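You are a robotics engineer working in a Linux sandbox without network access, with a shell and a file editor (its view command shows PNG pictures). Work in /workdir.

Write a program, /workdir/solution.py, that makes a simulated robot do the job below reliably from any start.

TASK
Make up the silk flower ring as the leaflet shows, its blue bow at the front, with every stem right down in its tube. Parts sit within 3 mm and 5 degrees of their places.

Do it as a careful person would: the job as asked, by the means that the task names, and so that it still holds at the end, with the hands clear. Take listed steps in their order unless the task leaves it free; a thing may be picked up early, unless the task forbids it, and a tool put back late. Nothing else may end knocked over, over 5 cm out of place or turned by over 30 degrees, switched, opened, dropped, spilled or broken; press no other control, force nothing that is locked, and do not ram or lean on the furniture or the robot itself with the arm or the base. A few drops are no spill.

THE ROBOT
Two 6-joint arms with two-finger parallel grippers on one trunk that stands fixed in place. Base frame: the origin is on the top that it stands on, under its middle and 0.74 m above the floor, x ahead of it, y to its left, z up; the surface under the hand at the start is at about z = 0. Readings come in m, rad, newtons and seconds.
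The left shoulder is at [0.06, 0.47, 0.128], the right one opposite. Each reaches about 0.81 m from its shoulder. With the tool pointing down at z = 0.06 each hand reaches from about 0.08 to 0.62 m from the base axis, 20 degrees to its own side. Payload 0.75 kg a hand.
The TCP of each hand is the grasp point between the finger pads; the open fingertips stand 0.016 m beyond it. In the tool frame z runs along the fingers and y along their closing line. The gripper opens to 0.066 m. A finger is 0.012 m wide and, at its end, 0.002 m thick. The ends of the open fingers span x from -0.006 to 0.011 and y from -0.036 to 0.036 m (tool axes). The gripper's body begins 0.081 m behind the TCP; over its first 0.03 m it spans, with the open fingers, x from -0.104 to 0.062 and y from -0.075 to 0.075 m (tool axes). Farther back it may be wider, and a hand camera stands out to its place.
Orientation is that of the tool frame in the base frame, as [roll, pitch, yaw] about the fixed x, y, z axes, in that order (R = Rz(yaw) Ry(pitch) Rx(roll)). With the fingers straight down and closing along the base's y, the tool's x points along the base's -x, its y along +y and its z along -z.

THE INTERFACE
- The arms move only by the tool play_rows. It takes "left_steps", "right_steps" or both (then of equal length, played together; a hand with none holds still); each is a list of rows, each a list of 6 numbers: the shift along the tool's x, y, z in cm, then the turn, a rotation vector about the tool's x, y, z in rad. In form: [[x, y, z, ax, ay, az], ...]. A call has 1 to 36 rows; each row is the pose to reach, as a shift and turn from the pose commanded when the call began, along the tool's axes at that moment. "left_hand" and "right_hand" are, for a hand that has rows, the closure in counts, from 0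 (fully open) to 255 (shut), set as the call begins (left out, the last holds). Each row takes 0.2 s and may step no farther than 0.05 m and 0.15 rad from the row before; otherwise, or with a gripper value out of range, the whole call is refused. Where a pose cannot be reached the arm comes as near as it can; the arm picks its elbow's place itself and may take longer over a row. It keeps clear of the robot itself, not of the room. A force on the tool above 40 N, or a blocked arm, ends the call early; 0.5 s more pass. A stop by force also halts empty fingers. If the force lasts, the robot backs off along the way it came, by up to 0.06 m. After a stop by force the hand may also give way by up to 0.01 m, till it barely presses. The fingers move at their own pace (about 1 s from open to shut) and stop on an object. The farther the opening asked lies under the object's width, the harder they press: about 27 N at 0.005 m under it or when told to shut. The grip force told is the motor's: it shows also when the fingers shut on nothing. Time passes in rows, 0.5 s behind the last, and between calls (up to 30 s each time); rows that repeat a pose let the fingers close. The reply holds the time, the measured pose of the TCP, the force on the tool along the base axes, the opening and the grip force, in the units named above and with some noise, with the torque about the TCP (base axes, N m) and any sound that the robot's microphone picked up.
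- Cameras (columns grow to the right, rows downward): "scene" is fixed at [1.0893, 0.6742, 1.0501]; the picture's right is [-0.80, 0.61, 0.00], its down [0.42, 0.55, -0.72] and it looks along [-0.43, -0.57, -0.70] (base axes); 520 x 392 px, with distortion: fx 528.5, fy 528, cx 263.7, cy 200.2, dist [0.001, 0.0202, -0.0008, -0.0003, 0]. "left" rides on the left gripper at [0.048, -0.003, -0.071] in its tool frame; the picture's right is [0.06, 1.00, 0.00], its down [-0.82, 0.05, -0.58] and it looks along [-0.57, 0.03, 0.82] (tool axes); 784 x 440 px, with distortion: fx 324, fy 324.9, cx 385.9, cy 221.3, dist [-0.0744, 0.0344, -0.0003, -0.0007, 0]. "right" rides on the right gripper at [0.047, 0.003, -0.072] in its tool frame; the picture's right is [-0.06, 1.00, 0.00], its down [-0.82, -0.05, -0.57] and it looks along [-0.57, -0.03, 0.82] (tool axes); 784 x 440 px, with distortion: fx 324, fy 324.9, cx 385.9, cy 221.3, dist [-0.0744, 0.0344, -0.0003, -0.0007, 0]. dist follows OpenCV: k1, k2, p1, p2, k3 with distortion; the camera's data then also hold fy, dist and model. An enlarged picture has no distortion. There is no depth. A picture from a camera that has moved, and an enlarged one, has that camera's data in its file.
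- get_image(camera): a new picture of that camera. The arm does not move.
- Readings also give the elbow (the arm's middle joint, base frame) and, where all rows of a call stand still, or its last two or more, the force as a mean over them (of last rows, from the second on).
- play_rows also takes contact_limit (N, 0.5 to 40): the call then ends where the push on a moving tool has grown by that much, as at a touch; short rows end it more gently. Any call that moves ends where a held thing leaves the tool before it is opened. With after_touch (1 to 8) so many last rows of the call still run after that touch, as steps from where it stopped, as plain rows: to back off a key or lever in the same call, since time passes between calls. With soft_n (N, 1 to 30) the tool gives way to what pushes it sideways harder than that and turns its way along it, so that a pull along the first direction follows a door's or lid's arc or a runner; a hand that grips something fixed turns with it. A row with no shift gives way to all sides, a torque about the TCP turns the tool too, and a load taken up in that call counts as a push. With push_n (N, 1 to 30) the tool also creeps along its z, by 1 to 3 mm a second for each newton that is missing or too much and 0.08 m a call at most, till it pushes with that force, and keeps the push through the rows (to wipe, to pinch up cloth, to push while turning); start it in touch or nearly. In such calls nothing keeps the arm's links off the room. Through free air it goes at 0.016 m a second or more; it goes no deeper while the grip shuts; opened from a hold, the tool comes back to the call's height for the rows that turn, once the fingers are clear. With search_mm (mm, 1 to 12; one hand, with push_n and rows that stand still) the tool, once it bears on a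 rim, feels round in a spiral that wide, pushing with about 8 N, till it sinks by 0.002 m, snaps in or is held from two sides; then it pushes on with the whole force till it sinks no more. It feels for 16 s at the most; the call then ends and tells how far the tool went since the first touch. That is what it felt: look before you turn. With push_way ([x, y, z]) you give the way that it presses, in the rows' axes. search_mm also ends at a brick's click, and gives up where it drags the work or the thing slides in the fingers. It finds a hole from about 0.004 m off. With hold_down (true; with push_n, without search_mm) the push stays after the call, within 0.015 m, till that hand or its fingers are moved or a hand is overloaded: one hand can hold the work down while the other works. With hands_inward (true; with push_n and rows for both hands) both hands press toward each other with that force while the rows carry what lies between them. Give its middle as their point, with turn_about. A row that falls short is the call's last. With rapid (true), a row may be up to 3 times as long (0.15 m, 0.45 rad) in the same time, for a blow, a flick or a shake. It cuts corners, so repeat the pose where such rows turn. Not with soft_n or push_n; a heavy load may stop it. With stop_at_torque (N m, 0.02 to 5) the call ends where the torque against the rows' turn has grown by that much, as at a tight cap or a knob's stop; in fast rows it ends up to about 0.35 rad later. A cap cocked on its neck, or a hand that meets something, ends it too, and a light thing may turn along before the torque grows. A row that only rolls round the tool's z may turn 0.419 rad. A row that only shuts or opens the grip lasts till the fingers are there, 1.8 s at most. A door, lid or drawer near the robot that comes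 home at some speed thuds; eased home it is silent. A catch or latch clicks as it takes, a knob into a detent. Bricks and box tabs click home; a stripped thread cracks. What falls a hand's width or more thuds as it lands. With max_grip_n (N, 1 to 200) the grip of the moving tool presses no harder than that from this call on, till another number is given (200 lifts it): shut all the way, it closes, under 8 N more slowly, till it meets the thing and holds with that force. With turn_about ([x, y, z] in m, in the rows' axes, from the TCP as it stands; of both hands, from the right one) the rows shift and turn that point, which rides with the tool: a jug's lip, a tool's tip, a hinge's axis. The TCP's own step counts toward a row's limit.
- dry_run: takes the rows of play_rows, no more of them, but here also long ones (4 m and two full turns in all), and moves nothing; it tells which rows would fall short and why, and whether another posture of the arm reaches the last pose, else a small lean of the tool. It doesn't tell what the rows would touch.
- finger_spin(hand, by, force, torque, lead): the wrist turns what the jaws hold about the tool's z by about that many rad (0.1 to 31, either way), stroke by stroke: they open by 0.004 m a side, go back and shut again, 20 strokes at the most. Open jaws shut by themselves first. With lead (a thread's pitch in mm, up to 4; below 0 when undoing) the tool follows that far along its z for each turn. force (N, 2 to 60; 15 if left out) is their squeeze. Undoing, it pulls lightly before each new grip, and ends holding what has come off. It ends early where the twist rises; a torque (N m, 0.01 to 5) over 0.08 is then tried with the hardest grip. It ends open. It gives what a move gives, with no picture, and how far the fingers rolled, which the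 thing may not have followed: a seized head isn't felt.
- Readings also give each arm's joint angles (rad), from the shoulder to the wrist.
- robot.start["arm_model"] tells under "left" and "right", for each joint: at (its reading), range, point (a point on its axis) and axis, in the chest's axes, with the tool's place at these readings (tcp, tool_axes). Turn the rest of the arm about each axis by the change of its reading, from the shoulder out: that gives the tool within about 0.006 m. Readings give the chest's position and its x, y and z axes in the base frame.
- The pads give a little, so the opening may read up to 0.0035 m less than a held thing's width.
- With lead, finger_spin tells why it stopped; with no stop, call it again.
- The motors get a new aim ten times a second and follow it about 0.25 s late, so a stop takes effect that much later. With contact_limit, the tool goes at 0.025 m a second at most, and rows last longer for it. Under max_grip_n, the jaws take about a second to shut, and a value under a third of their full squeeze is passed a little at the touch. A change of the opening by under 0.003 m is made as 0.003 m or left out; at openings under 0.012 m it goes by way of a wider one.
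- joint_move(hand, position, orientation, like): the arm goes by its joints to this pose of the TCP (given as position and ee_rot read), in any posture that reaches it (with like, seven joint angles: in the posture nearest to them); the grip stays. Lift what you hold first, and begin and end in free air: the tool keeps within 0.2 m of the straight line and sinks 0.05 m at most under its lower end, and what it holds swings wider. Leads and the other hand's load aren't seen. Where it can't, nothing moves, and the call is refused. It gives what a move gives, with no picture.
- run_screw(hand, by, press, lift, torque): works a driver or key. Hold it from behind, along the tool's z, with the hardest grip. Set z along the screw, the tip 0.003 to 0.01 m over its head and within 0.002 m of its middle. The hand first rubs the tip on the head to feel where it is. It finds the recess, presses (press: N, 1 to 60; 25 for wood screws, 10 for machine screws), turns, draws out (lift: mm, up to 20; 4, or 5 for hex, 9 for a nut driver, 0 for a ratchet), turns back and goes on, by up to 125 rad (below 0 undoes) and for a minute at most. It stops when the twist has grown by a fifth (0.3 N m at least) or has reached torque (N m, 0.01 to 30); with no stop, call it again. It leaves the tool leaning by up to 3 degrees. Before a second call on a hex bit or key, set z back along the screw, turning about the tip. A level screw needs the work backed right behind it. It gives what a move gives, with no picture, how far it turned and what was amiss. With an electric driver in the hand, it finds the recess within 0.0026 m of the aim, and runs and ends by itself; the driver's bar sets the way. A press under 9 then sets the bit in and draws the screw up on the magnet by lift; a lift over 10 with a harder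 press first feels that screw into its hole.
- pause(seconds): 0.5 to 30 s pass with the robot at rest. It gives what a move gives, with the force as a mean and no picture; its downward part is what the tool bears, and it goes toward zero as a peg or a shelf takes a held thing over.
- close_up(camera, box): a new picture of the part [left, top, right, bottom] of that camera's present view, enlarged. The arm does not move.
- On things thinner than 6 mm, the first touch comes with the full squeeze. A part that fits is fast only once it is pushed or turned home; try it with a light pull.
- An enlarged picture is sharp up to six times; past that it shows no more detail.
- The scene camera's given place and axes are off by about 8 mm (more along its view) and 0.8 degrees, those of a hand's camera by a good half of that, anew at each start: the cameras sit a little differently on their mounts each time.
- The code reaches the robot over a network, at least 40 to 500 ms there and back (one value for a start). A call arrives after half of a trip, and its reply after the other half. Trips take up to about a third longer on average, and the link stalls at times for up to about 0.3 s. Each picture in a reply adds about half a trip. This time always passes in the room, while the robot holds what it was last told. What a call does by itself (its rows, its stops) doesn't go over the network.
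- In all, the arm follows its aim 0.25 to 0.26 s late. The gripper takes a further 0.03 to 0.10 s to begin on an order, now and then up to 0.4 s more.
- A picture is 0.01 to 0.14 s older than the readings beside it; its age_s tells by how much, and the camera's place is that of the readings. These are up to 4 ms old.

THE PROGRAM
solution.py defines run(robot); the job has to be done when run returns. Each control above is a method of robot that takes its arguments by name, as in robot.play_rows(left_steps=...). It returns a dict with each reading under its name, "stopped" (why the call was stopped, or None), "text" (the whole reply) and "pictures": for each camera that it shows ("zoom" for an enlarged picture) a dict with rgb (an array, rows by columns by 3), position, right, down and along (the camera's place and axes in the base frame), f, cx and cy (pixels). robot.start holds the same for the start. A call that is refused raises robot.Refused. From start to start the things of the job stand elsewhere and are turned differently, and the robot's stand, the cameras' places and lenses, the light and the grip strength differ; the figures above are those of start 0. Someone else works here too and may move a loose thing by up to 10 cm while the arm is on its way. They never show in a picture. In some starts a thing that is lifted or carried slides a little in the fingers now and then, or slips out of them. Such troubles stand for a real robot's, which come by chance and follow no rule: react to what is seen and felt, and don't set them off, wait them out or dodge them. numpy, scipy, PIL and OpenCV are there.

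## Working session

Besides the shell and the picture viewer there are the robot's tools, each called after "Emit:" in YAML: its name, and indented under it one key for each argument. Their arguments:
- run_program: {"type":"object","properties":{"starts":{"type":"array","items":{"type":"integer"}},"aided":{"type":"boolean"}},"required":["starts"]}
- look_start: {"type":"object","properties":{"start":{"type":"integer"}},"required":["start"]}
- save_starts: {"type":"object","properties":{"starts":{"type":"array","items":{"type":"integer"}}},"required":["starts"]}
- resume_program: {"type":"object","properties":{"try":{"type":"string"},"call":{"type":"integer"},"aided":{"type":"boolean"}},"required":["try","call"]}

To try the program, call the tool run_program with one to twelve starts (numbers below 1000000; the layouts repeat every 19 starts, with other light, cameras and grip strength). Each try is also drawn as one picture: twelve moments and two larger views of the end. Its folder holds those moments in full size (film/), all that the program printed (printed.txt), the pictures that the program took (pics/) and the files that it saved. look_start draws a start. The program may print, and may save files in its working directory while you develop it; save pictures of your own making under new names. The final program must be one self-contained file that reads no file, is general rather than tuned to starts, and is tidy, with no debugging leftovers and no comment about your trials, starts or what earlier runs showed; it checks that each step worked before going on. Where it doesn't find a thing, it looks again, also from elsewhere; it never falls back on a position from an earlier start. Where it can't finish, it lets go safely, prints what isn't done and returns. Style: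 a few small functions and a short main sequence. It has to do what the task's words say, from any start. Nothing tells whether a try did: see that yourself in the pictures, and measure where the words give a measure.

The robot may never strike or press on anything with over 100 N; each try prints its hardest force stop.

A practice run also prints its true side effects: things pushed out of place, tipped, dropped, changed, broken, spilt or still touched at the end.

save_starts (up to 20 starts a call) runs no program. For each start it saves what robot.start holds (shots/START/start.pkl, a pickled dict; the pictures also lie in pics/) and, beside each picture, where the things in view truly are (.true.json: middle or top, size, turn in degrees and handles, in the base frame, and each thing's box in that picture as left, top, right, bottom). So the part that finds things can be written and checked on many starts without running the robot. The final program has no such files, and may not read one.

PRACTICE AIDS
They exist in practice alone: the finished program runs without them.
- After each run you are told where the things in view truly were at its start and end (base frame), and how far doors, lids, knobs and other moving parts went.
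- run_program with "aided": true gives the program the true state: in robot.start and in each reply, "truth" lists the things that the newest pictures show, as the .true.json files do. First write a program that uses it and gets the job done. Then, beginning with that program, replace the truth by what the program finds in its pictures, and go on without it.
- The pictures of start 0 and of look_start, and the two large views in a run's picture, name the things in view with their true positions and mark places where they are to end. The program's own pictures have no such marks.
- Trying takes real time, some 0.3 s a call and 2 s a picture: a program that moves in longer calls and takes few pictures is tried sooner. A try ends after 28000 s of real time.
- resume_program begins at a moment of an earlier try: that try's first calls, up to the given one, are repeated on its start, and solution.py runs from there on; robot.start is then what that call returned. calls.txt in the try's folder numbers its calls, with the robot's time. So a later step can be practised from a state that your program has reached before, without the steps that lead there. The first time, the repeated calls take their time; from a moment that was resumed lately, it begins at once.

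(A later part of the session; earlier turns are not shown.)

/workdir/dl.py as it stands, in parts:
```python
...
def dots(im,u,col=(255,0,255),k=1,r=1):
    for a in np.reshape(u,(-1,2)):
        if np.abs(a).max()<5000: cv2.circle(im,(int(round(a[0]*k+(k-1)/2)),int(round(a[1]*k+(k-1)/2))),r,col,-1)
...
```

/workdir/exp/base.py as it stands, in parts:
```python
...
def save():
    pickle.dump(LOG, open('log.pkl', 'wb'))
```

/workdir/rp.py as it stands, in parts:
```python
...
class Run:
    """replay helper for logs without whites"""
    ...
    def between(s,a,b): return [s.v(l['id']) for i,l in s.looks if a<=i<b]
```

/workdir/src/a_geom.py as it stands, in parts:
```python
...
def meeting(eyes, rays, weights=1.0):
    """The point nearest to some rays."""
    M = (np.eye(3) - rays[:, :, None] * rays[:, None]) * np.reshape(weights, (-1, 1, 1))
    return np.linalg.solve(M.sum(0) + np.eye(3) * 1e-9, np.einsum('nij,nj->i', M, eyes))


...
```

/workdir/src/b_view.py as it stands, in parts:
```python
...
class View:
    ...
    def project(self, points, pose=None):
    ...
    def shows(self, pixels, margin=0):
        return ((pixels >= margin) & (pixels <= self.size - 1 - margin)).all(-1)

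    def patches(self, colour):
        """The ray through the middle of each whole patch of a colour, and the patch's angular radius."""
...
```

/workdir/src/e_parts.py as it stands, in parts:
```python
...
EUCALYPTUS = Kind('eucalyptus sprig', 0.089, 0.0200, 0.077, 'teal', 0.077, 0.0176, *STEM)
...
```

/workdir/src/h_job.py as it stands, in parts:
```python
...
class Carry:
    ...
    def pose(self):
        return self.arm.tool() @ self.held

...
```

```bash
cd /workdir && cat src/f_plan.py src/g_cell.py
```

```text
# ---------------------------------------------------------------- choosing a grasp

PAD = np.array([0.0025, 0, 0.004])
# take is the part's frame where it stands; put is its frame in place number index, in the ring's frame.
Grasp = namedtuple('Grasp', 'cost arm part lean take put index')


def held_pose(kind, lean):
    """A part's frame in the tool frame, when the tool leans from the part's axis by so many degrees."""
    return inverse(frame(p=UP * kind.hold) @ leaning(UP, X, lean) @ frame(p=-PAD))


def hand_points(opening):
    """Points on the fingers, the camera, the gripper's body and the wrist, in the tool frame."""
    fingers = [(0.0025 + x * (0.006 + 0.28 * back), y * (opening / 2 + 0.002 + 0.41 * back), 0.016 - back)
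               for x, y, back in product((-1, 0, 1), (-1, 1), (0, 0.01, 0.02, 0.04, 0.06, 0.08))]
    return np.array([*fingers, *product((0.04, 0.062), (-0.015, 0.015), (-0.066,)),
                     *product((-0.025, 0.02, 0.062), np.linspace(-0.075, 0.075, 7), (-0.081, -0.11)),
                     *product((-0.104, -0.065), (-0.025, 0, 0.025), (-0.081, -0.135)),
                     *product((-0.045, 0.045), (-0.03, 0.03), (-0.15, -0.2, -0.24))])


def clearance(points, cylinders):
    """The least distance from points to cylinders (top, axis, radius) that reach far down."""
    tops, axes, radii = cylinders
    to = points[:, None] - tops
    above = dot(to, axes)
    beside = np.linalg.norm(to - above * axes, axis=2) - radii
    above = above[..., 0]
    return (np.hypot(np.maximum(above, 0), np.maximum(beside, 0)) + np.minimum(np.maximum(above, beside), 0)).min()


def obstacles(ring, parts, floor=BOARD):
    """The racks, the leaning leaflet behind the ring, the ring with its tubes, and the parts."""
    rows = [(UP * floor, UP, 2), (X * min(ring[0, 3] - 0.15, 0.29), unit(X + UP * 0.6), 2),
            (ring[:3, 3] + UP * DECK, UP, 0.125)]
    rows += [(apply(ring, mouth), ring[:3, :3] @ axis, TUBE_RADIUS) for mouth, axis in zip(MOUTHS, AXES)]
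    rows += [(apply(p.pose, UP * p.kind.length), p.pose[:3, 2], p.kind.radius) for p in parts]
    rows += [(p.mark + UP * 0.014, UP, 0.005) for p in parts if p.kind is CANDLE]
    return [np.array(column) for column in zip(*rows)]


def easy(q):
    """Whether the wrist is well within its range, and bent enough to turn every way."""
    return abs(q[3]) < 2.4 and 0.25 < q[4] < 2.1 and abs(q[5]) < 2.8


def best_spin(arm, pose, held, opening, cylinders, spins):
    """Turn a part's frame about its axis so that the hand is clear and within reach; gives a cost and that frame."""
    best, points = (np.inf, None), np.concatenate([hand_points(opening) - Z * back for back in (0, 0.03, 0.06)])
    natural, about = (-UP, pose[:3, 2]) if pose[2, 2] < 0.8 else ((pose[:3, 3] - arm.shoulder) * [1, 1, 0], UP)
    for spin in spins:
        way = turn(about * np.radians(spin)) @ natural
        part = standing(pose[:3, 3], pose[:3, 2], way)
        T = part @ inverse(held)
        q, far = zip(*(arm.posture(U) for U in (T, shifted(T, pose[:3, 2] * 0.035), T @ frame(p=-Z * 0.06))))
        cost = (max(far[0] - 0.585, far[1] - 0.589, (0.24 - min(far)) / 8, 0) / 0.005) ** 2 + (spin / 50) ** 2 \
            + (q[0][3] / 0.9) ** 2 + (max(0.5 - np.min(q, 0)[4], 0) / 0.1) ** 2
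        if cost < min(best[0], 25) and all(map(easy, q)):
            gap = clearance(apply(T, points), cylinders)
            cost += (max(0.015 - gap, 0) / 0.004) ** 2
            if gap > -0.002 and cost < best[0]:
                best = (cost, part)
    return best


def choose_grasp(arms, sources, index, ring, parts):
    """The easiest way to take one of these parts to a place; its cost is infinite if there is none."""
    place, best = PLACES[index], Grasp(np.inf, *[None] * 6)
    spins = [0, 15, -15, 30, -30, 45, -45, 60, -60, 75, -75, 90, -90, 110, -110]
    for arm, part in product(arms, sources):
        kind, floor = part.kind, np.clip(part.mark[2] - part.kind.radius, 0, BOARD) if part.lies else BOARD
        cylinders = obstacles(ring, [p for p in parts if p is not part], floor)
        for lean in range(10, 81, 5):
            held, cost = held_pose(kind, lean), ((lean - 20) / 15) ** 2 + 6 * (lean < 15 and kind in PICKS)
            if cost < best.cost:
                putting, put = best_spin(arm, ring @ place.seat, held, 2 * kind.radius + 0.008, cylinders, spins[:9])
                if cost + putting < best.cost:
                    taking, take = best_spin(arm, part.pose, held, 2 * kind.radius + 0.02, cylinders, spins)
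                    if cost + putting + taking < best.cost:
                        best = Grasp(cost + putting + taking, arm, part, lean, take, inverse(ring) @ put, index)
    return best


# ---------------------------------------------------------------- the work place

# Eyes and targets from the ring's middle, for the left hand; the right hand's are mirrored.
RING_VIEWS = np.array([((-0.13, 0.17, 0.28), (0, 0, 0)), ((-0.02, 0.19, 0.22), (0, 0, 0.03)),
                       ((-0.15, 0.11, 0.22), (0, 0, 0.03)), ((-0.14, 0.19, 0.2), (0, 0, 0.11)),
                       ((-0.14, 0.27, 0.28), (0, 0, 0.07))])
RACK_VIEWS = np.array([((0, 0.44, 0.33), (0, 0.16, 0)), ((-0.13, 0.42, 0.33), (0.03, 0.16, 0)),
                       ((-0.17, 0.29, 0.35), (0.08, 0.29, 0)), ((-0.05, 0.46, 0.35), (-0.11, 0.11, 0))])
SURVEY_VIEWS = np.r_[[((-0.14, 0.22, 0.3), (0, 0, 0))], RACK_VIEWS]
ELSEWHERE = np.array([((0, 0, 0), (0, 0, 0)), ((0.05, 0.05, -0.01), (0.06, 0.1, 0)), ((-0.03, -0.03, -0.02), (-0.05, -0.06, 0))])
ROUND_RING = np.r_[INNER * 0.15, MOUTHS * 1.1]
CLEAR, LEAFLET_TOP = 0.14, 0.285


def raised(T, height):
    return shifted(T, UP * max(height - T[2, 3], 0))


def rest(arm):
    return arm.aimed(np.array([0.27, arm.sign * 0.40, 0.39]), np.array([0.5, arm.sign * 0.33, 0.05]))


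def travel(arm, frames, opening=JAWS):
    """Move an empty hand over the parts; to or from the air above the leaflet, by way of its high rest."""
    above = int(min(arm.tool()[0, 3], frames[0][0, 3]) < 0.27)
    arm.go([raised(arm.tool(), 0.18)] + [rest(arm)] * above + frames, opening=opening)


class Cell:
    """What is known of the ring and the parts, and the looking that keeps it up to date."""

    def __init__(self, robot):
        self.robot, self.arms = robot, [Arm(robot, 'left'), Arm(robot, 'right')]
        self.scene = View(robot.start['pictures']['scene'])
        self.ring, self.parts, self.done = frame(p=X * 0.47), [], set()

    def other(self, arm):
        return self.arms[arm is self.arms[0]]

    def missing(self):
        return [i for i in ORDER if not any(p.place == i and p.kind is PLACES[i].kind for p in self.parts)]

    def park(self):
        for arm in self.arms:
            travel(arm, [rest(arm)])

    def tour(self, arm, stations):
        for eye, target in self.ring[:3, 3] + stations * [1, arm.sign, 1]:
            travel(arm, [arm.aimed(eye, target)])
            yield arm.look()

    def overlook(self, points=None):
        """A picture from the scene camera, enlarged round these points if any are given."""
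        view = picture(self.robot, 'scene', self.scene, points)
        view.pose = self.scene.pose
        keep('look', id=view.id, pose=view.pose, side='scene')  # dev
        return view

    def rack_pictures(self):
        return [self.overlook(self.ring[:3, 3] + list(product((-0.14, 0.14), (0.16 * s, 0.42 * s), (0, 0.1))))
                for s in (1, -1)]

    def sight_ring(self, view):
        """Seek the ring in a view; gives its frame and a close scene picture registered on it, or no frame."""
        ring = find_ring(view)
        if ring is not None:
            view = self.overlook(apply(ring, ROUND_RING))
            ring = find_ring(view, ring)
        return ring if ring is not None and register(view, ring, True) > 100 else None, view

    def locate_ring(self):
        """Find the ring and its bow. From here on the scene camera, as registered on it, defines all places."""
        for view in chain([self.overlook()], *(self.tour(arm, SURVEY_VIEWS) for arm in self.arms)):
            ring, close = self.sight_ring(view)
            if ring is not None:
                register(view, ring, True)
                ring = face_bow([close, view], ring)
            if ring is not None:
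                self.ring, self.scene.pose, self.scene.white = ring, close.pose, deck_white(close, ring)
                return
        raise Trouble('the ring base with its bow is not to be seen')

    def track_ring(self):
        """Follow the ring, and what is in it, if it has been shifted; gives a close picture of it."""
        view, ring, middle = self.overlook(apply(self.ring, ROUND_RING)), self.ring, UP * 0.035
        if register(view, ring) < 100:
            ring, view = self.sight_ring(self.overlook())
        if ring is not None:
            seen = inverse(self.ring) @ self.scene.pose @ inverse(view.pose) @ ring
            eye, at = apply(inverse(self.ring), self.scene.eye), apply(seen, middle)
            shift = at - middle + (at - eye) * (at - middle)[2] / (eye - at)[2]
            yaw = (np.arctan2(seen[1, 0], seen[0, 0]) + np.pi / 8) % (np.pi / 4) - np.pi / 8
            note('   track', shift * 1000, yaw * 1000)  # dev
            if np.linalg.norm(shift) + abs(yaw) * 0.1 > 0.003:
                note('MOVED', shift * 1000, yaw * 1000)  # dev
                moved = self.ring @ frame(turn(UP * yaw), shift) @ inverse(self.ring)
                self.ring = moved @ self.ring
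                for part in self.parts:
                    part.pose = part.pose if part.place is None else moved @ part.pose
        view.pose = self.scene.pose
        return view

    def set_up(self):
        for arm in self.arms:
            arm.anchor()
        self.park()
        self.locate_ring()
        views = self.rack_pictures() + self.calibrate(self.arms[0]) + self.calibrate(self.arms[1])
        keep('setup', ring=self.ring, ids=[v.id for v in views], poses=[v.pose for v in views])  # dev
        self.parts = complete([], upright, views, self.ring)
        note('parts', len(self.parts))  # dev
        if len(self.parts) < len(PLACES):
            self.survey()

    def calibrate(self, arm):
        given, mounts, sightings, views = arm.mount, [], [], []
        for view in self.tour(arm, np.r_[RING_VIEWS, RACK_VIEWS]):
            mount = measure_mount(arm, view) if len(mounts) < 4 else None
            if mount is not None:
                mounts.append(difference(given, frame(given[:3, :3], mount[:3, 3])))
            mount = given @ nudge(np.median(mounts or [np.zeros(6)], 0))
            view.pose = arm.tool() @ (arm.mount if sightings else mount)
            if len(views) < 7 and register(view, self.ring, True) > 120:
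                sightings.append((arm.q, view))
                arm.lens.white = deck_white(sightings[0][1], self.ring)
                fit_arm(arm, mount, self.ring, sightings)
            views.append(view)
        note('calibrated', arm.side, len(mounts), len(sightings))  # dev
        if len(sightings) < 3:
            raise Trouble(f'the {arm.side} hand cannot be calibrated on the ring')
        return views

    def survey(self):
        """See anew what is in place and where the rest is; while a part is missing, look from elsewhere too."""
        self.park()
        views, known = [self.track_ring(), *self.rack_pictures()], {p.place: p.kind for p in self.parts}
        places = [Part(known.get(i, place.kind), self.ring @ place.seat, i) for i, place in enumerate(PLACES)]
        for shift in ELSEWHERE:
            views += chain(*(self.tour(arm, SURVEY_VIEWS + shift) for arm in self.arms))
            keep('survey', ring=self.ring, ids=[v.id for v in views], poses=[v.pose for v in views], known=known.keys() - {None})  # dev
            note('   shown', np.array([int(showing(views, p) * 100) for p in places]))  # dev
            placed = [p for p in places if showing(views, p) > (0.3 if p.place in known else 0.6)
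                      or p.kind is CUP and p.place in self.done]
            self.parts = complete(placed, upright, views, self.ring)
            if shift.any():
                complete(self.parts, fallen, views, self.ring)
            note('parts', len(self.parts))  # dev
            if len(self.parts) >= len(PLACES):
                break

    def sightings(self, arm, part):
        """Views of the ring and a part: the working hand's and the idle hand's, then also the scene camera's."""
        ends = apply(part.pose, np.array(list(product((-0.03, 0.03), (-0.03, 0.03), (-0.01, part.kind.length)))))
        points, views = np.r_[apply(self.ring, np.r_[MOUTHS * [1.1, 1.1, 1], PLAIN]), ends], []
        for look in (lambda _: arm.look(), self.other(arm).look, self.overlook):
            view = look(points)
            before, agree = view.pose, register(view, self.ring)
            note('      reg', agree, (apply(before @ inverse(view.pose), part.pose[:3, 3]) - part.pose[:3, 3]) * 1000, difference(before, view.pose)[3:] * 1000)  # dev
            if agree < 60:
                view.pose = before
            views.append(view)
            if len(views) > 1:
                yield views


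def watch_stations(cell, grasp):
    """Where the idle hand sees a place past the other parts and square to the working hand, the best first."""
    arm, put, others = cell.other(grasp.arm), cell.ring @ grasp.put, [p for p in cell.parts if p is not grasp.part]
    foot, axis, cylinders = put[:3, 3], put[:3, 2], obstacles(cell.ring, others)
    shank = foot + np.linspace(0.03, 0.07, 9)[:, None] * axis
    blocks = np.reshape([np.r_[apply(p.pose, UP * s), r] for p in others for s, r in
                         ((p.kind.hold, p.kind.radius + 0.003), (0.055, 0.01), (0.04, 0.01))], (-1, 4))
    nearest = max(foot, grasp.take[:3, 3], key=lambda p: p[1] * arm.sign) * [1, 1, 0]
    target, stations = (foot + cell.ring[:3, 3]) / 2 + UP * 0.08, []
    for a, far, z in product(np.radians(np.arange(43, 146, 8.5)), (0.32, 0.39), (0.21, 0.29, 0.39)):
        eye = nearest + heading(a * arm.sign) * far + UP * z
        T = arm.aimed(eye, target)
        (q, reach), points = arm.posture(T), apply(T, hand_points(JAWS))
        if 0.22 < reach < 0.57 and easy(q) and (points[:, 2].min() > LEAFLET_TOP or clearance(points, cylinders) > 0.025):
            rays, to = unit(shank - eye)[:, None], blocks[:, :3] - eye
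            hidden = (np.linalg.norm(np.cross(rays, to), axis=2) < blocks[:, 3]) & ((shank[4] - eye - to) @ rays[4, 0] > 0)
            square = min(0.85, *(abs(across(eye - p, axis) @ put[:3, 1]) for p in (shank[0], foot + UP * CLEAR)))
            worth = square * (1 - hidden.any(1).mean()) * np.linalg.norm(np.cross(rays[4, 0], axis))
            stations.append((worth - 0.3 * np.linalg.norm(eye - foot), T))
    note('   worth', max([s[0] for s in stations], default=-1.0))  # dev
    return [T for _, T in sorted(stations, key=lambda s: -s[0])]
```

```bash
cd /workdir && cat src/h_job.py src/dev.py; cat rp.py t19.py sm.py dl.py gv.py pl2.py
```

```text
# ---------------------------------------------------------------- the job

class Carry:
    """One part's way from where it stands into a place. `held` is its frame in the tool frame."""

    def __init__(self, cell, grasp):
        self.cell, self.grasp, self.arm, self.part = cell, grasp, grasp.arm, grasp.part
        self.kind, self.depth = grasp.part.kind, PLACES[grasp.index].depth
        self.held, self.stations = held_pose(self.kind, grasp.lean), watch_stations(cell, grasp)[::3]
        self.out = UP if self.part.lies else grasp.take[:3, 2]

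    @property
    def pose(self):
        return self.arm.tool() @ self.held

    def goal(self, height=0.0):
        return self.cell.ring @ self.grasp.put @ frame(p=Z * height)

    def holds(self):
        return abs(self.arm.width - 2 * self.kind.radius + 0.003) < 0.008

    def watch(self):
        """Send the idle hand to the best viewpoint not yet tried."""
        if self.stations:
            travel(self.cell.other(self.arm), [self.stations.pop(0)])

    def bring(self, poses, step=0.04, **options):
        if self.holds():
            self.arm.go([T @ inverse(self.held) for T in poses], self.held[:3, 3], self.held[:3, 2], step, **options)
        if not self.holds():
            raise Trouble(f'the {self.kind.name} is not between the fingers')

    def approach(self):
        """Open the hand over the part and look at it; gives the tool frame that grips it."""
        arm, kind, take = self.arm, self.kind, self.grasp.take
        T = take @ inverse(self.held)
        before = T @ frame(p=-Z * 0.06)
        travel(arm, [raised(before, 0.18), before], 2 * kind.radius + 0.02)
        view = arm.look()
        keep('approach', id=view.id, kind=kind.name, pose=self.part.pose, vpose=view.pose)  # dev
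        off = spot(view, self.part, 0.016)
        pose, agree = gauge([view], kind, take, (0.012, 0.005))
        note('   shank', agree, (apply(pose, Z * kind.hold) - apply(take, Z * kind.hold)) * 1000, None if off is None else off * 1000)  # dev
        if agree[0] >= 8 and (off is None or kind not in PICKS):
            off = apply(pose, Z * kind.hold) - apply(take, Z * kind.hold)
        if off is None:
            raise Trouble(f'the {kind.name} is not where it was seen')
        ray = unit(self.part.mark - view.eye)
        return shifted(T, (off - ray * (off @ (ray * [1, 1, 3])) / (ray @ (ray * [1, 1, 3]))) * 0.9)

    def take(self, T):
        self.arm.go([T], step=0.015, within=0.0015)
        self.arm.grip(0.0, 7, max_grip_n=10)
        note('   width', self.arm.width * 1000, difference(self.arm.tool(), T) * 1000)  # dev
        self.held = shifted(self.held, difference(self.arm.tool(), T)[:3] * [1, 0, 1])
        self.bring([shifted(self.pose, self.out * 0.035)], 0.012)

    def measure(self, reaches, limit, sine):
        """Correct the held part's pose by at most `limit`; tells whether the cameras pin it down."""
        for views in self.cell.sightings(self.arm, Part(self.kind, self.pose)):
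            keep('gauge', ids=[v.id for v in views], poses=[v.pose for v in views], kind=self.kind.name, pose=self.pose, tag=limit, tool=self.arm.tool())  # dev
            pose, agree = gauge(views, self.kind, self.pose, reaches)
            note('   gauge', limit, agree, difference(self.pose, pose) * 1000, self.arm.width * 1000, self.arm.force)  # dev
            if pinned(views, agree, pose, sine) and np.linalg.norm(difference(self.pose, pose)[:3]) < limit:
                self.held = inverse(self.arm.tool()) @ pose
                return True
        return False

    def enter(self, attempt):
        """One try at setting the part's foot into its place, measuring it high above, just over it and inside."""
        sine, lenient = 0.42 - 0.08 * attempt, attempt >= 3
        self.cell.track_ring()
        self.bring([raised(self.pose, CLEAR), raised(self.goal(self.depth + 0.014), CLEAR)])
        if not self.measure((0.03, 0.006), 0.06, sine * 0.7):
            return False
        self.bring([self.goal(self.depth + 0.04), self.goal(self.depth + 0.014)], 0.02)
        if not (self.measure((0.006, 0.004), 0.005, sine) or lenient):
            return False
        self.bring([self.goal(self.depth + 0.005)], 0.005, within=0.0008)
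        note('   near', difference(self.goal(self.depth), self.pose) * 1000)  # dev
        self.bring([self.goal(max(self.depth - 0.012, 0))], 0.005, learn=False)
        held, seen = self.held, self.measure((0.006, 0.004), 0.005, sine * 0.7)
        off, self.held = difference(self.goal(), self.pose), held
        note('   in', off * 1000, seen)  # dev
        if (seen or lenient) and np.hypot(*off[:2]) < 0.003 and off[2] < self.depth - 0.003:
            return True
        self.bring([self.goal(self.depth + 0.02)], 0.01)
        return False

    def put(self):
        for attempt in range(5):
            if self.enter(attempt):
                self.bring([self.goal(-0.003)], 0.005, learn=False)
                note('   full', difference(self.goal(), self.pose) * 1000, self.arm.force)  # dev
                self.part.pose, self.part.place = self.goal(), self.grasp.index
                return
            note('RETRY')  # dev
            self.watch()
        raise Trouble(f'the {self.kind.name} does not go in')

    def put_back(self):
        take = self.grasp.take
        self.bring([self.pose @ frame(p=Z * 0.03), raised(self.pose, CLEAR), raised(take, CLEAR)])
        self.bring([shifted(take, self.out * 0.04)], within=0.001)
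        self.bring([take], 0.005, learn=False)

    def run(self):
        self.watch()
        T = self.approach()
        try:
            self.take(T)
            self.put()
        except Trouble:
            if self.holds():
                self.put_back()
            raise
        finally:
            self.arm.grip(max(self.arm.width, 2 * self.kind.radius - 0.002) + 0.012)
            self.arm.go([self.arm.tool() @ frame(p=-Z * 0.055)], step=0.015)
        for views in self.cell.sightings(self.arm, self.part):
            note('   showing', [int(showing([v], self.part) * 100) for v in views])  # dev
            if showing(views, self.part) > 0.4:
                return
        raise Trouble(f'the {self.kind.name} is not seen in its place')


def first_leg(cell, sources, index):
    """The next carry toward a place: straight there, or to a free tube from which there is an easier grasp."""
    choose = lambda parts, goal: choose_grasp(cell.arms, parts, goal, cell.ring, cell.parts)
    best, kind = choose(sources, index), PLACES[index].kind
    cost, free = best.cost, set(range(16)) - {p.place for p in cell.parts} - {index}
    for via in sorted(free) if cost > 15 and kind in PICKS else []:
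        detour = choose([Part(kind, cell.ring @ PLACES[via].seat)], index).cost + (12 if PLACES[via].kind is kind else 16)
        first = choose(sources if detour < cost else [], via)
        if first.cost + detour < cost:
            best, cost = first, first.cost + detour
    return best


def plan(cell, index):
    """Choose the next carry toward filling a place; a part that has fallen comes first."""
    kind = PLACES[index].kind
    sources = [p for p in cell.parts if p.kind is kind and p.place not in cell.done]
    for group in ([p for p in sources if p.lies], sources):
        if group and all(p.place != index for p in cell.parts):
            grasp = first_leg(cell, group, index)
            if grasp.part:
                return grasp
    raise Trouble(f'no {kind.name} can be taken to its place')


def fill(cell, index):
    """Get the right part into a place, looking everything over after each failure."""
    for _ in range(6):
        try:
            if index in cell.missing():
                grasp = plan(cell, index)
                note('JOB', index, grasp.index, grasp.part.kind.name, grasp.arm.side, grasp.lean, grasp.cost, grasp.part.pose[:3, 3] * 1000)  # dev
                Carry(cell, grasp).run()
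                truth_note(cell, grasp.index)  # dev
        except Trouble as trouble:
            note('TROUBLE', trouble)  # dev
            print('Looking again:', trouble)
            cell.survey()
        if index not in cell.missing():
            return cell.done.add(index)
    raise Trouble(f'the {PLACES[index].kind.name} cannot be got into its place')


def run(robot):
    cell = Cell(robot)
    try:
        cell.set_up()
        for index in ORDER:
            fill(cell, index)
        cell.survey()
        for index in cell.missing():
            fill(cell, index)
    except (Trouble, robot.Refused) as trouble:
        note('GIVE UP', trouble)  # dev
        print('Giving up:', trouble)
    with suppress(Trouble, robot.Refused):
        cell.park()
    cell.overlook(apply(cell.ring, np.r_[INNER * 0.15, MOUTHS * [1.3, 1.3, 2.4]]))  # dev
    left = [f'{PLACES[i].kind.name} (place {i})' for i in cell.missing()]
    print('Not in place: ' + ', '.join(left) if left else 'The flower ring is made up.')

# ---- development hooks
import pickle, time, zlib
LOG = []
class Spy:
    def __init__(s, robot):
        s._r = robot; s.start = robot.start; s.Refused = robot.Refused; s.n = 0; s.truth = robot.start.get('truth')
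    def __getattr__(s, name):
        f = getattr(s._r, name)
        def g(**kw):
            r = f(**kw); s.n += 1
            if r.get('truth'): s.truth = r['truth']
            if r.get('stopped'): note('STOP', name, r['stopped'])
            LOG.append(('call', s.n, name, kw, {k: v for k, v in r.items() if k != 'pictures'}))
            return r
        return g
_vi = View.__init__
def _init(self, data, *a):
    _vi(self, data, *a)
    self.id = len(LOG)
    LOG.append(('view', dict(data, rgb=cv2.imencode('.png', data['rgb'])[1]), self.pose.copy(), self.white))
View.__init__ = _init
NOTES = []
def note(*a):
    s = ' '.join(np.array2string(np.asarray(x), precision=2, suppress_small=True, max_line_width=300) if isinstance(x, (np.ndarray, float)) else str(x) for x in a)
    NOTES.append(s); open('notes.txt', 'a').write(f'[{len(LOG)}] ' + s + '\n')
def keep(_t, **kw): LOG.append((_t, kw))
def dump(): pickle.dump(LOG, open('log.pkl', 'wb'))
def truth_note(cell, index):
    T = cell.robot.truth
    if not T: return
    b = [t for t in T if 'base' in t['name']]
    if not b: return
    b = b[0]; yaw = np.radians(b['yaw'] - 90); R = frame(turn(UP * yaw), np.r_[b['centre'][:2], 0] - heading(yaw) * 0.0025)
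    P = PLACES[index]; want = apply(P.seat, UP * P.kind.length / 2)
    t = min(T, key=lambda t: np.linalg.norm(apply(inverse(R), t['centre']) - want) + ('base' in t['name']))
    note('   TRUTH', t['name'], (apply(inverse(R), t['centre']) - want) * 1000, t['tilt'], t['foot_top_z'], b['centre'], b['yaw'])
_run = run
def run(robot):
    try:
        _run(Spy(robot))
    finally:
        dump()
from dl import *
class Run:
    """replay helper for logs without whites"""
    def __init__(s,r):
        s.L=L=load(r); s.name=r; s.looks=[(i,e[1]) for i,e in enumerate(L) if e[0]=='look']
        s.side={l['id']:l['side'] for i,l in s.looks}; s.pose={l['id']:l['pose'] for i,l in s.looks}
        sc=[l['id'] for i,l in s.looks if l['side']=='scene']
        full,close=view(L[sc[0]]),view(L[sc[1]]); ring=find_ring(close,find_ring(full)); s.ring=ring
        s.white={'scene':deck_white(view(L[sc[1]],s.pose[sc[2]]),ring)}
        for side in ('left','right'):
            i=[l['id'] for _,l in s.looks if l['side']==side][1]; v=view(L[i],s.pose[i]); register(v,ring,True); s.white[side]=deck_white(v,ring)
    def v(s,i,pose=None):
        e=s.L[i]; v=View(dict(e[1],rgb=rgb(e)),s.white[s.side[i]]); v.pose=s.pose[i] if pose is None else pose; v.id=i; return v
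    def between(s,a,b): return [s.v(l['id']) for i,l in s.looks if a<=i<b]
from rp import *
import dl,time
dl.note=lambda *a:print(*a)
R=Run('014_start1008')
for a,b in ((1592,1635),(1592,1667),(1592,1699)):
    V=R.between(a,b); t=time.time()
    places=[Part(p.kind,R.ring@p.seat,i) for i,p in enumerate(PLACES)]
    placed=[p for p in places if showing(V,p)>0.5 or p.kind is CUP]
    P=complete(placed,upright,V,R.ring); n=len(P); complete(P,fallen,V,R.ring); print(len(V),n,len(P),time.time()-t)
ims=[]
for p in P[n:]:
    row=[]
    for v in V:
        u=v.project(apply(p.pose,UP*0.045))
        if v.shows(u,10) and len(row)<8:
            w=int(v.scale(p.mark)*0.07); k=100/w; M=np.float32([[k,0,100-u[0]*k],[0,k,100-u[1]*k]])
            a=np.clip(cv2.warpAffine(v.rgb,M,(200,200)),0,255).astype(np.uint8)
            dots(a,(v.project(apply(p.pose,np.outer(np.linspace(0,p.kind.mark,8),UP)))-u)*k+100); row.append(a)
    ims.append(np.hstack(row+[row[0]*0]*(8-len(row))))
Image.fromarray(np.vstack(ims)).save('v/m.png')
import sys,glob,re
for d in sorted(glob.glob(f'/workdir/runs/{sys.argv[1]}*')):
    out=[]
    for l in open(d+'/notes.txt'):
        m=re.match(r'\[(\d+)\]\s+(.*)',l)
        if not m: continue
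        i,t=m.groups(); t=re.sub(r'\s+',' ',t)
        if t.startswith('JOB'):
            w=t.split(); out.append(f'{w[2]}{"L" if " left " in t else "R"}'); job=i
        elif t.startswith('RETRY'): out[-1]+='+'
        elif t.startswith(('TROUBLE','STOP','FORCED','GIVE','MOVED','LYING')): out.append(f'<{job if out else 0}-{i} {t[:70]}>')
        elif t.startswith('parts') and t!='parts 18': out.append(f'<{t}>')
    print(d.split('/')[-1],' '.join(out))
import glob, pickle, sys, os
import numpy as np, cv2
from PIL import Image
from mont import mont
np.set_printoptions(precision=2, suppress=True, linewidth=220)
exec(''.join(open(f).read() for f in sorted(glob.glob('/workdir/src/[a-z]_*.py'))))
def rundir(k):
    return sorted(glob.glob('/workdir/runs/*'))[k] if isinstance(k,int) else glob.glob(f'/workdir/runs/{k}*')[0]
def load(k=-1): return pickle.load(open(rundir(k)+'/log.pkl','rb'))
def rgb(e): return cv2.imdecode(e[1]['rgb'],1)
def view(e,pose=None):
    v=View(dict(e[1],rgb=rgb(e)),*e[3:4]); v.pose=e[2] if pose is None else pose; return v
def views(L): return [i for i,e in enumerate(L) if e[0]=='view']
def pil(e,text=None):
    im=rgb(e) if isinstance(e,tuple) else np.ascontiguousarray(e).astype(np.uint8)
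    if text is not None: cv2.putText(im,str(text),(4,18),0,0.6,(255,255,0),2)
    return Image.fromarray(im)
def dots(im,u,col=(255,0,255),k=1,r=1):
    for a in np.reshape(u,(-1,2)):
        if np.abs(a).max()<5000: cv2.circle(im,(int(round(a[0]*k+(k-1)/2)),int(round(a[1]*k+(k-1)/2))),r,col,-1)
def note(*a): pass
def keep(*a,**k): pass
from dl import *
K={k.name:k for k in (*PICKS,CUP,CANDLE)}
def show(L,e,size=(520,292)):
    ims=[]
    for i,T in zip(e[1]['ids'],e[1]['poses']):
        v=view(L[i],T); im=np.ascontiguousarray(v.rgb).astype(np.uint8); k=K[e[1]['kind']]; P=e[1].get('pose',e[1].get('part'))
        u=v.project(apply(P,np.outer(np.linspace(0,k.length,12),UP))); dots(im,u)
        c=v.project(apply(P,UP*0.035)); w=int(np.clip(v.scale(apply(P,UP*0.035))*0.11,130,392)); h=w*size[1]//size[0]; x=int(np.clip(c[0]-w,0,784-2*w)); y=int(np.clip(c[1]-h,0,440-2*h))
        im=cv2.resize(im[y:y+2*h,x:x+2*w],size,interpolation=cv2.INTER_CUBIC); ims.append(np.array(pil(im,f"{i} {e[0]} {e[1].get('tag','')}")))
    while len(ims)<3: ims.append(ims[0]*0)
    return np.vstack(ims)
if __name__=='__main__':
    L=load(sys.argv[1]); a,b=int(sys.argv[2]),int(sys.argv[3])
    E=[e for e in L[a:b] if e[0] in ('gauge','done')]
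    E=[e for k,e in enumerate(E) if not (k+1<len(E) and E[k+1][1]['ids'][0]==e[1]['ids'][0])]
    Image.fromarray(np.hstack([show(L,e,(420,292)) for e in E]) if 0 else np.hstack([show(L,e,(400,225)) for e in E])).save('v/m.png')
from dl import *
import json,time
import dl
W=[]
dl.note=lambda *a:W.append(a[-1])
class Fake:
    def __init__(s,k): s.start=pickle.load(open(f'shots/{k}/start.pkl','rb'))
NAMES={'ber':BERRY,'ros':ROSE,'euc':EUCALYPTUS,'ane':ANEMONE,'dai':DAISY}
def layout(k):
    d=json.load(open(f'shots/{k}/pics/000_scene.true.json')); d=d['things'] if isinstance(d,dict) and 'things' in d else d
    b=[t for t in d if 'base' in t['name']][0]; yaw=np.radians(b['yaw']-90); ring=frame(turn(UP*yaw),np.r_[b['centre'][:2],0]-heading(yaw)*0.0025)
    parts=[Part(NAMES[t['name'].replace('silk ','')[:3]],frame(p=np.r_[t['centre'][:2],BOARD])) for t in d if t is not b and t['name'].replace('silk ','')[:3] in NAMES]
    P=lambda kind,s:[p.pose[:3,3] for p in parts if p.kind is kind and p.pose[1,3]*s>0]
    ane=P(ANEMONE,-1)[0]; dai=min(P(DAISY,-1),key=lambda p:p[1]); ber=max(P(BERRY,-1),key=lambda p:p[1])
    parts.append(Part(CUP,frame(p=ber+ane-dai)))
    r0,r1=sorted(P(ROSE,1),key=lambda p:p[0]); e=min(P(EUCALYPTUS,1),key=lambda p:p[1])
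    parts.append(Part(CANDLE,frame(p=2*e-r1))); parts.append(Part(BERRY,frame(p=r0+e-r1)))
    return ring,parts
if __name__=='__main__':
  for k in map(int,sys.argv[1:]):
    cell=Cell(Fake(0)); cell.ring,cell.parts=layout(k); t0=time.time(); out=[]
    cell.station=lambda *a:None
    for i in ORDER:
        for _ in range(3):
            try: g=plan(cell,i)
            except Trouble: out.append(f'{i}NONE'); break
            watch_stations(cell,g); w=W[-1]
            out.append(f'{g.index}{g.arm.side[0].upper()}{g.lean}'+(f'({g.cost:.0f})' if g.cost>6 else '')+(f'[w{w:.2f}]' if w<0.2 else ''))
            g.part.pose=cell.ring@g.put; g.part.place=g.index
            if g.index==i: cell.done.add(i); break
    print(k,cell.ring[:2,3],*out,'t',round(time.time()-t0),flush=True)
```

```bash
cd /workdir && python3 t19.py 2>&1 | tail -60; tail -30 runs/014_start1008/notes.txt
```

```text
   fallen? eucalyptus sprig [596.37 -66.03  94.39] [ 0.39 -0.11  0.91] [10, 12, 12, 14]
   fallen? eucalyptus sprig [500.73  94.31  91.83] [-0.28 -0.84  0.47] [1, 4, 10, 17]
   fallen? eucalyptus sprig [415.85 269.93  34.08] [-0.68  0.69  0.25] [14, 21, 25, 25]
   fallen? candle [539.3  -18.97  99.57] [-0.2  -0.75  0.63] [0, 0, 12, 17]
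   fallen? candle [395.1  -38.13  99.41] [-0.11  0.88  0.47] [4, 8, 10, 25]
   fallen? candle [362.36 289.28  32.02] [0.85 0.4  0.35] [0, 1, 9, 22]
   fallen? candle [450.41 271.01  30.98] [-0.85 -0.44 -0.27] [0, 0, 2, 3]
   fallen? candle [465.82 347.63  31.39] [-0.83 -0.55 -0.1 ] [1, 2, 9, 9]
   fallen? candle [377.85 365.52  31.53] [ 0.8   0.6  -0.06] [0, 1, 4, 20]
   fallen? candle [346.71 213.52 108.76] [-0.34  0.94 -0.05] [4, 6, 22, 24]
   fallen? candle [ 376.89 -404.21   31.4 ] [-0.99  0.05 -0.14] [0, 1, 1, 14]
   fallen? candle [ 384.04 -326.96   32.58] [ 0.99 -0.1  -0.03] [0, 0, 2, 13]
11 15 17 1.790780782699585
   fallen? eucalyptus sprig [596.56 -66.05  94.65] [ 0.41 -0.1   0.91] [12, 12, 12, 14]
   fallen? eucalyptus sprig [501.1   98.33  93.64] [ 0.28  0.92 -0.29] [8, 12, 20, 25]
   fallen? eucalyptus sprig [415.76 269.96  34.09] [-0.68  0.69  0.26] [25, 25, 25, 25]
   fallen? candle [539.47 -19.06  99.71] [-0.34 -0.74  0.58] [6, 10, 17, 25]
   fallen? candle [394.6  -38.01  99.48] [-0.07  0.84  0.54] [7, 13, 14, 15]
   fallen? candle [450.25 271.63  32.28] [-0.73 -0.68 -0.11] [0, 0, 0, 4]
   fallen? candle [466.15 347.68  31.58] [-0.86 -0.5  -0.1 ] [3, 4, 6, 8]
   fallen? candle [434.44 195.59  32.11] [0.12 0.98 0.17] [2, 5, 10, 10]
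   fallen? candle [362.48 289.29  31.72] [0.89 0.09 0.45] [0, 1, 2, 25]
   fallen? candle [378.08 365.5   31.83] [0.82 0.52 0.26] [4, 4, 6, 25]
   fallen? candle [346.69 213.46 108.42] [-0.32  0.92  0.24] [2, 5, 6, 25]
   fallen? candle [ 377.26 -404.55   32.28] [ 0.5  -0.82  0.26] [0, 0, 2, 4]
   fallen? candle [ 466.5  -412.89   31.4 ] [ 0.02  1.   -0.08] [2, 10, 11, 18]
   fallen? candle [ 384.47 -326.95   32.1 ] [ 0.98 -0.13  0.18] [0, 6, 6, 23]
   fallen? candle [219.15  -3.09  23.09] [-0.41 -0.87  0.26] [2, 4, 6, 12]
   fallen? candle [537.99 253.85  31.77] [-0.86 -0.45 -0.24] [2, 5, 9, 13]
   fallen? candle [ 396.48 -248.48    6.01] [ 0.19 -0.93 -0.31] [5, 6, 7, 18]
19 15 16 3.978227376937866
   fallen? eucalyptus sprig [596.58 -65.95  94.69] [ 0.41 -0.1   0.91] [12, 12, 12, 13]
   fallen? eucalyptus sprig [500.99  98.55  93.65] [ 0.27  0.92 -0.27] [10, 13, 21, 25]
   fallen? eucalyptus sprig [415.85 269.8   33.53] [-0.67  0.69  0.25] [25, 25, 25, 25]
27 16 17 2.2926323413848877
[1314] parts 14
[1346]    shown {4: 6, 0: 4, 7: 13, 1: 10, 3: 7, 5: 10, 6: 9, 2: 7, 8: 15, 14: 11, 10: 7, 9: 7, 16: np.int64(1)}
[1346] parts 15
[1378]    shown {4: 8, 0: 5, 7: 19, 1: 13, 3: 12, 5: 16, 6: 14, 2: 11, 8: 21, 14: 17, 10: 11, 9: 10, 16: np.int64(3)}
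[1378] parts 15
[1378] TROUBLE no eucalyptus sprig can be taken to its place
[1383]    track [-0.04  0.01  0.  ] 0.63
[1421]    shown {4: 5, 0: 3, 7: 6, 1: 5, 3: 6, 5: 8, 6: 7, 2: 5, 8: 8, 14: 5, 10: 6, 9: 3, 16: np.int64(1)}
[1421] parts 14
[1453]    shown {4: 5, 0: 4, 7: 12, 1: 9, 3: 7, 5: 10, 6: 9, 2: 7, 8: 15, 14: 10, 10: 7, 9: 7, 16: np.int64(1)}
[1453] parts 15
[1485]    shown {4: 7, 0: 5, 7: 18, 1: 12, 3: 12, 5: 16, 6: 14, 2: 10, 8: 21, 14: 17, 10: 11, 9: 10, 16: np.int64(3)}
[1485] parts 15
[1485] TROUBLE no eucalyptus sprig can be taken to its place
[1490]    track [-0.05  0.    0.  ] 0.69
[1528]    shown {4: 7, 0: 3, 7: 6, 1: 5, 3: 7, 5: 8, 6: 7, 2: 5, 8: 8, 14: 5, 10: 6, 9: 3, 16: np.int64(1)}
[1528] parts 14
[1560]    shown {4: 7, 0: 4, 7: 12, 1: 9, 3: 8, 5: 10, 6: 9, 2: 7, 8: 15, 14: 10, 10: 7, 9: 7, 16: np.int64(1)}
[1560] parts 15
[1592]    shown {4: 9, 0: 5, 7: 18, 1: 12, 3: 14, 5: 16, 6: 13, 2: 10, 8: 21, 14: 15, 10: 11, 9: 10, 16: np.int64(3)}
[1592] parts 15
[1592] TROUBLE no eucalyptus sprig can be taken to its place
[1597]    track [-0.05  0.02  0.  ] 0.71
[1635]    shown {4: 5, 0: 3, 7: 7, 1: 6, 3: 6, 5: 8, 6: 7, 2: 5, 8: 8, 14: 7, 10: 6, 9: 3, 16: np.int64(1)}
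[1635] parts 14
[1667]    shown {4: 5, 0: 4, 7: 13, 1: 10, 3: 7, 5: 10, 6: 9, 2: 7, 8: 15, 14: 12, 10: 7, 9: 7, 16: np.int64(1)}
[1667] parts 15
[1699]    shown {4: 7, 0: 5, 7: 19, 1: 13, 3: 13, 5: 16, 6: 12, 2: 11, 8: 21, 14: 19, 10: 11, 9: 10, 16: np.int64(3)}
[1699] parts 15
[1699] GIVE UP the eucalyptus sprig cannot be got into its place
```

View /workdir/start0/pics/000_scene.png

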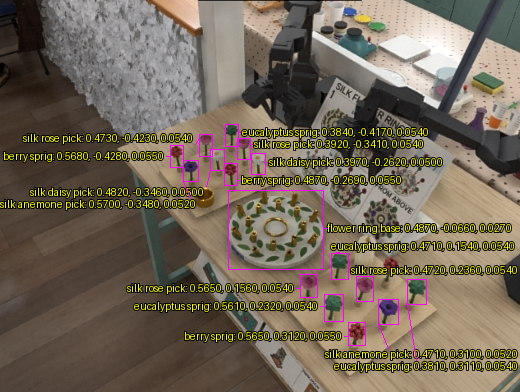

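```bash
cd /workdir && cat > t20.py <<'E'
from rp import *
R=Run('014_start1008')
V=R.between(1592,1699)
print(R.ring[:3,3])
p=np.array([0.364,0.458,0.02]); ims=[]
for v in V:
    u=v.project(p)
    if v.shows(u,-20) and (p-v.eye)@v.pose[:3,2]>0:
        a=np.clip(v.rgb,0,255).astype(np.uint8).copy(); dots(a,u,r=3); print(v.id,R.side[v.id],u,v.eye)
        ims.append(cv2.resize(a,(520,292)))
while len(ims)%3: ims.append(ims[0]*0)
Image.fromarray(np.vstack([np.hstack(ims[i:i+3]) for i in range(0,len(ims),3)])).save('v/m.png')
E
python3 t20.py
```

```text
[ 0.47 -0.03  0.  ]
1598 scene [198.09  75.97] [ 0.68 -0.78  0.63]
1617 left [583.77  91.25] [0.3  0.26 0.35]
1621 right [585.21 356.62] [ 0.33 -0.25  0.3 ]
1625 right [444.06 411.32] [ 0.47 -0.47  0.33]
1629 right [594.07 362.37] [ 0.34 -0.45  0.33]
1649 left [545.23  45.56] [0.35 0.31 0.34]
1653 right [698.73 362.28] [ 0.38 -0.3   0.29]
1657 right [484.21 454.43] [ 0.52 -0.52  0.32]
1661 right [689.43 372.25] [ 0.39 -0.5   0.32]
1681 left [635.12 102.04] [0.27 0.23 0.33]
1685 right [521.92 349.49] [ 0.3  -0.22  0.28]
1689 right [410.39 382.39] [ 0.44 -0.44  0.31]
1693 right [538.69 357.7 ] [ 0.31 -0.42  0.31]
```

View /workdir/v/m.png

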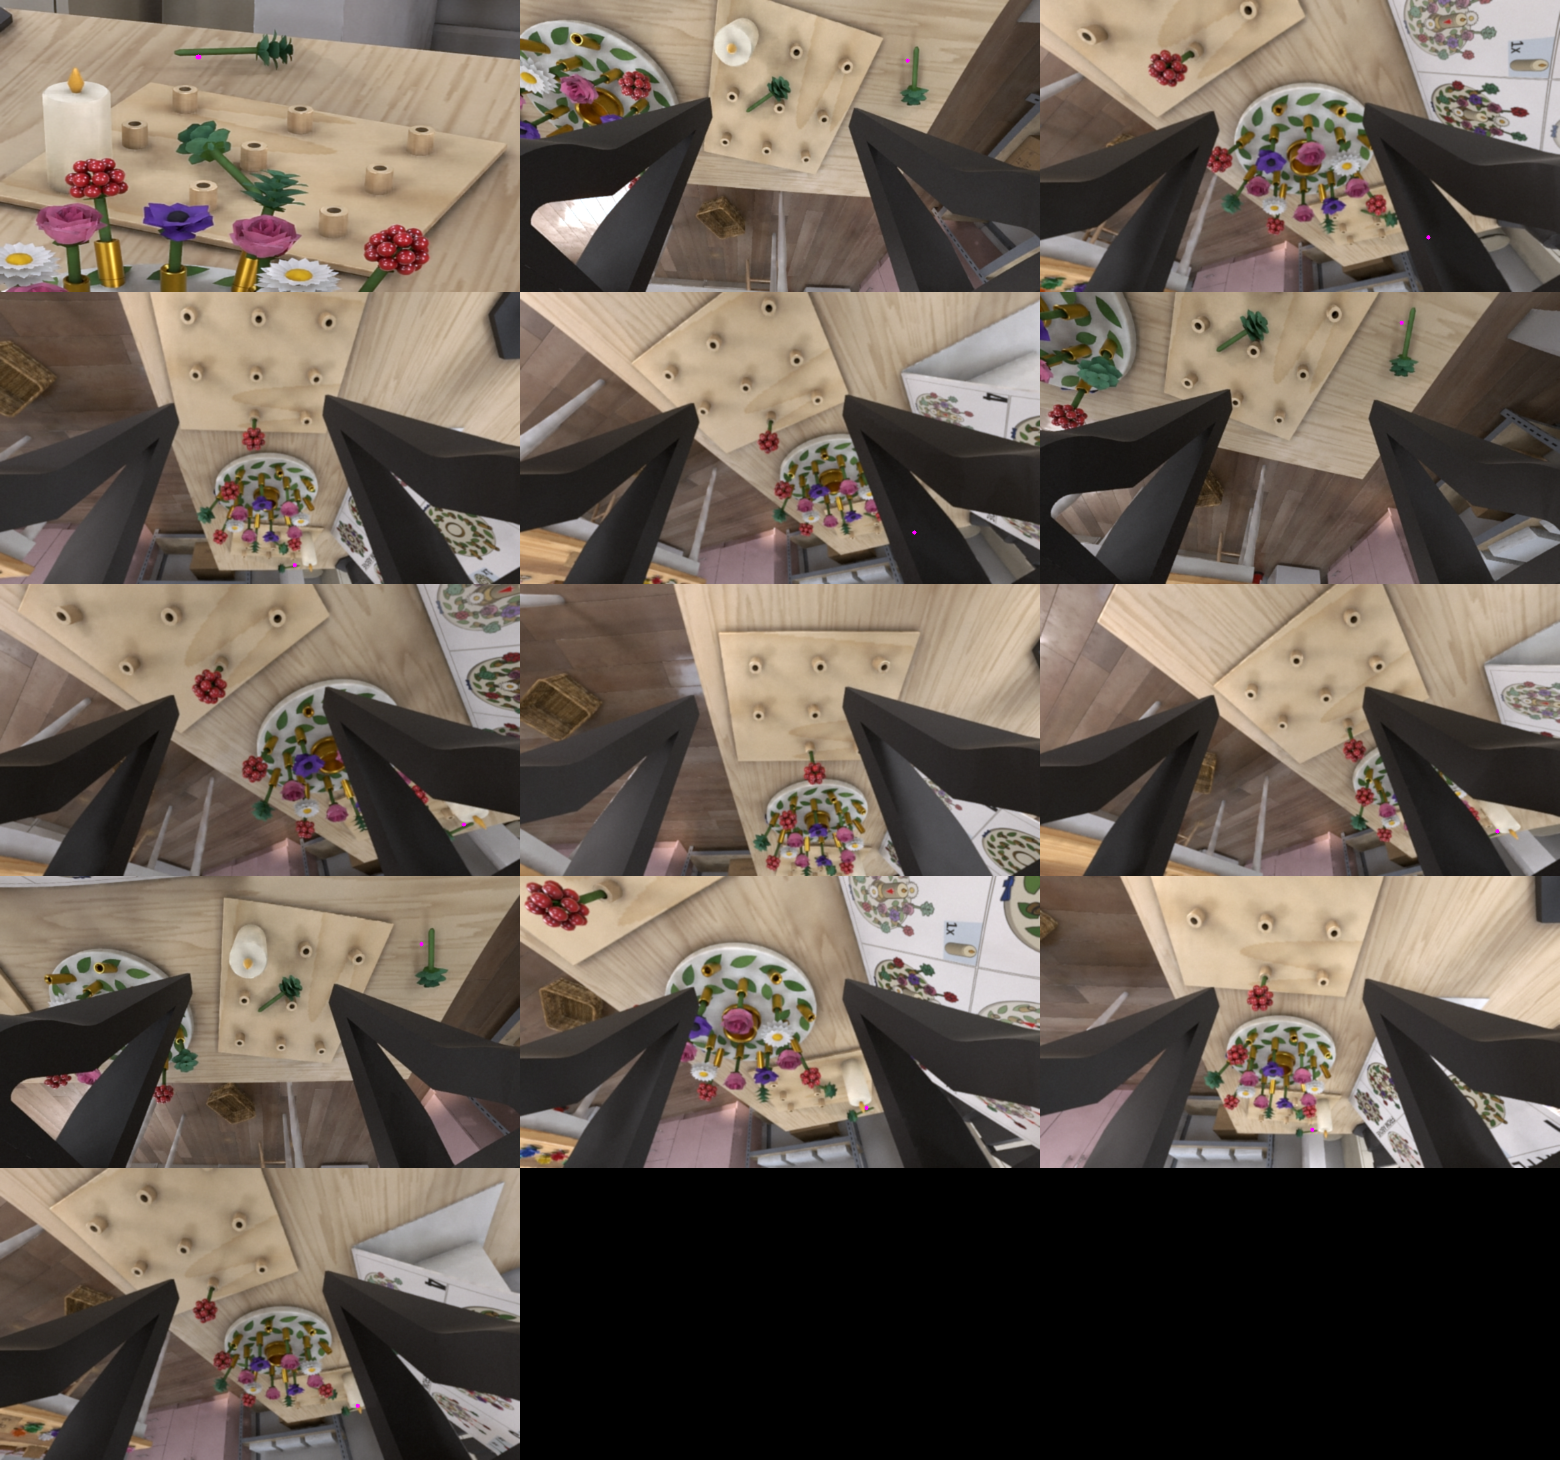

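```bash
cd /workdir && cat > t21.py <<'E'
from rp import *
R=Run('014_start1008')
V=R.between(1592,1699)
p=np.array([0.395,0.47,0.02]); E=[];Rr=[]
for v in V:
    for q in v.patches('teal'):
        d=np.linalg.norm(np.cross(q[:3],p-v.eye))
        if d<0.04: print(v.id,R.side[v.id],d*1000,q[3]*np.linalg.norm(p-v.eye)/EUCALYPTUS.mark_radius); E.append(v.eye); Rr.append(q[:3])
E,Rr=np.array(E),np.array(Rr); m=meeting(E,Rr); print(m*1000,np.linalg.norm(np.cross(Rr,m-E),axis=1)*1000, Rr@Rr.T)
E
python3 t21.py
```

```text
1598 scene 25.534016772777186 0.5979971690391814
1617 left 26.30949735899366 0.7309125734913076
1625 right 24.04248869544255 0.46158779680572637
1649 left 28.448787723093623 0.7158974517859346
1653 right 19.775273039761203 0.15179042343804033
1681 left 24.236209523215223 0.7553609452340823
1685 right 21.991306114136307 0.6404193264101306
1689 right 24.224173128100066 0.5097275257986269
1693 right 22.971566826982713 0.5193510027876226
[415.08 488.08  26.52] [3.27 0.95 1.88 1.76 8.17 0.28 0.66 2.03 1.41] [[1.   0.77 0.98 0.76 0.97 0.78 0.94 0.98 0.95]
 [0.77 1.   0.75 0.99 0.78 0.99 0.82 0.75 0.79]
 [0.98 0.75 1.   0.71 1.   0.77 0.98 1.   0.99]
 [0.76 0.99 0.71 1.   0.74 0.97 0.77 0.71 0.73]
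 [0.97 0.78 1.   0.74 1.   0.81 0.99 1.   1.  ]
 [0.78 0.99 0.77 0.97 0.81 1.   0.86 0.78 0.82]
 [0.94 0.82 0.98 0.77 0.99 0.86 1.   0.98 1.  ]
 [0.98 0.75 1.   0.71 1.   0.78 0.98 1.   0.99]
 [0.95 0.79 0.99 0.73 1.   0.82 1.   0.99 1.  ]]
```

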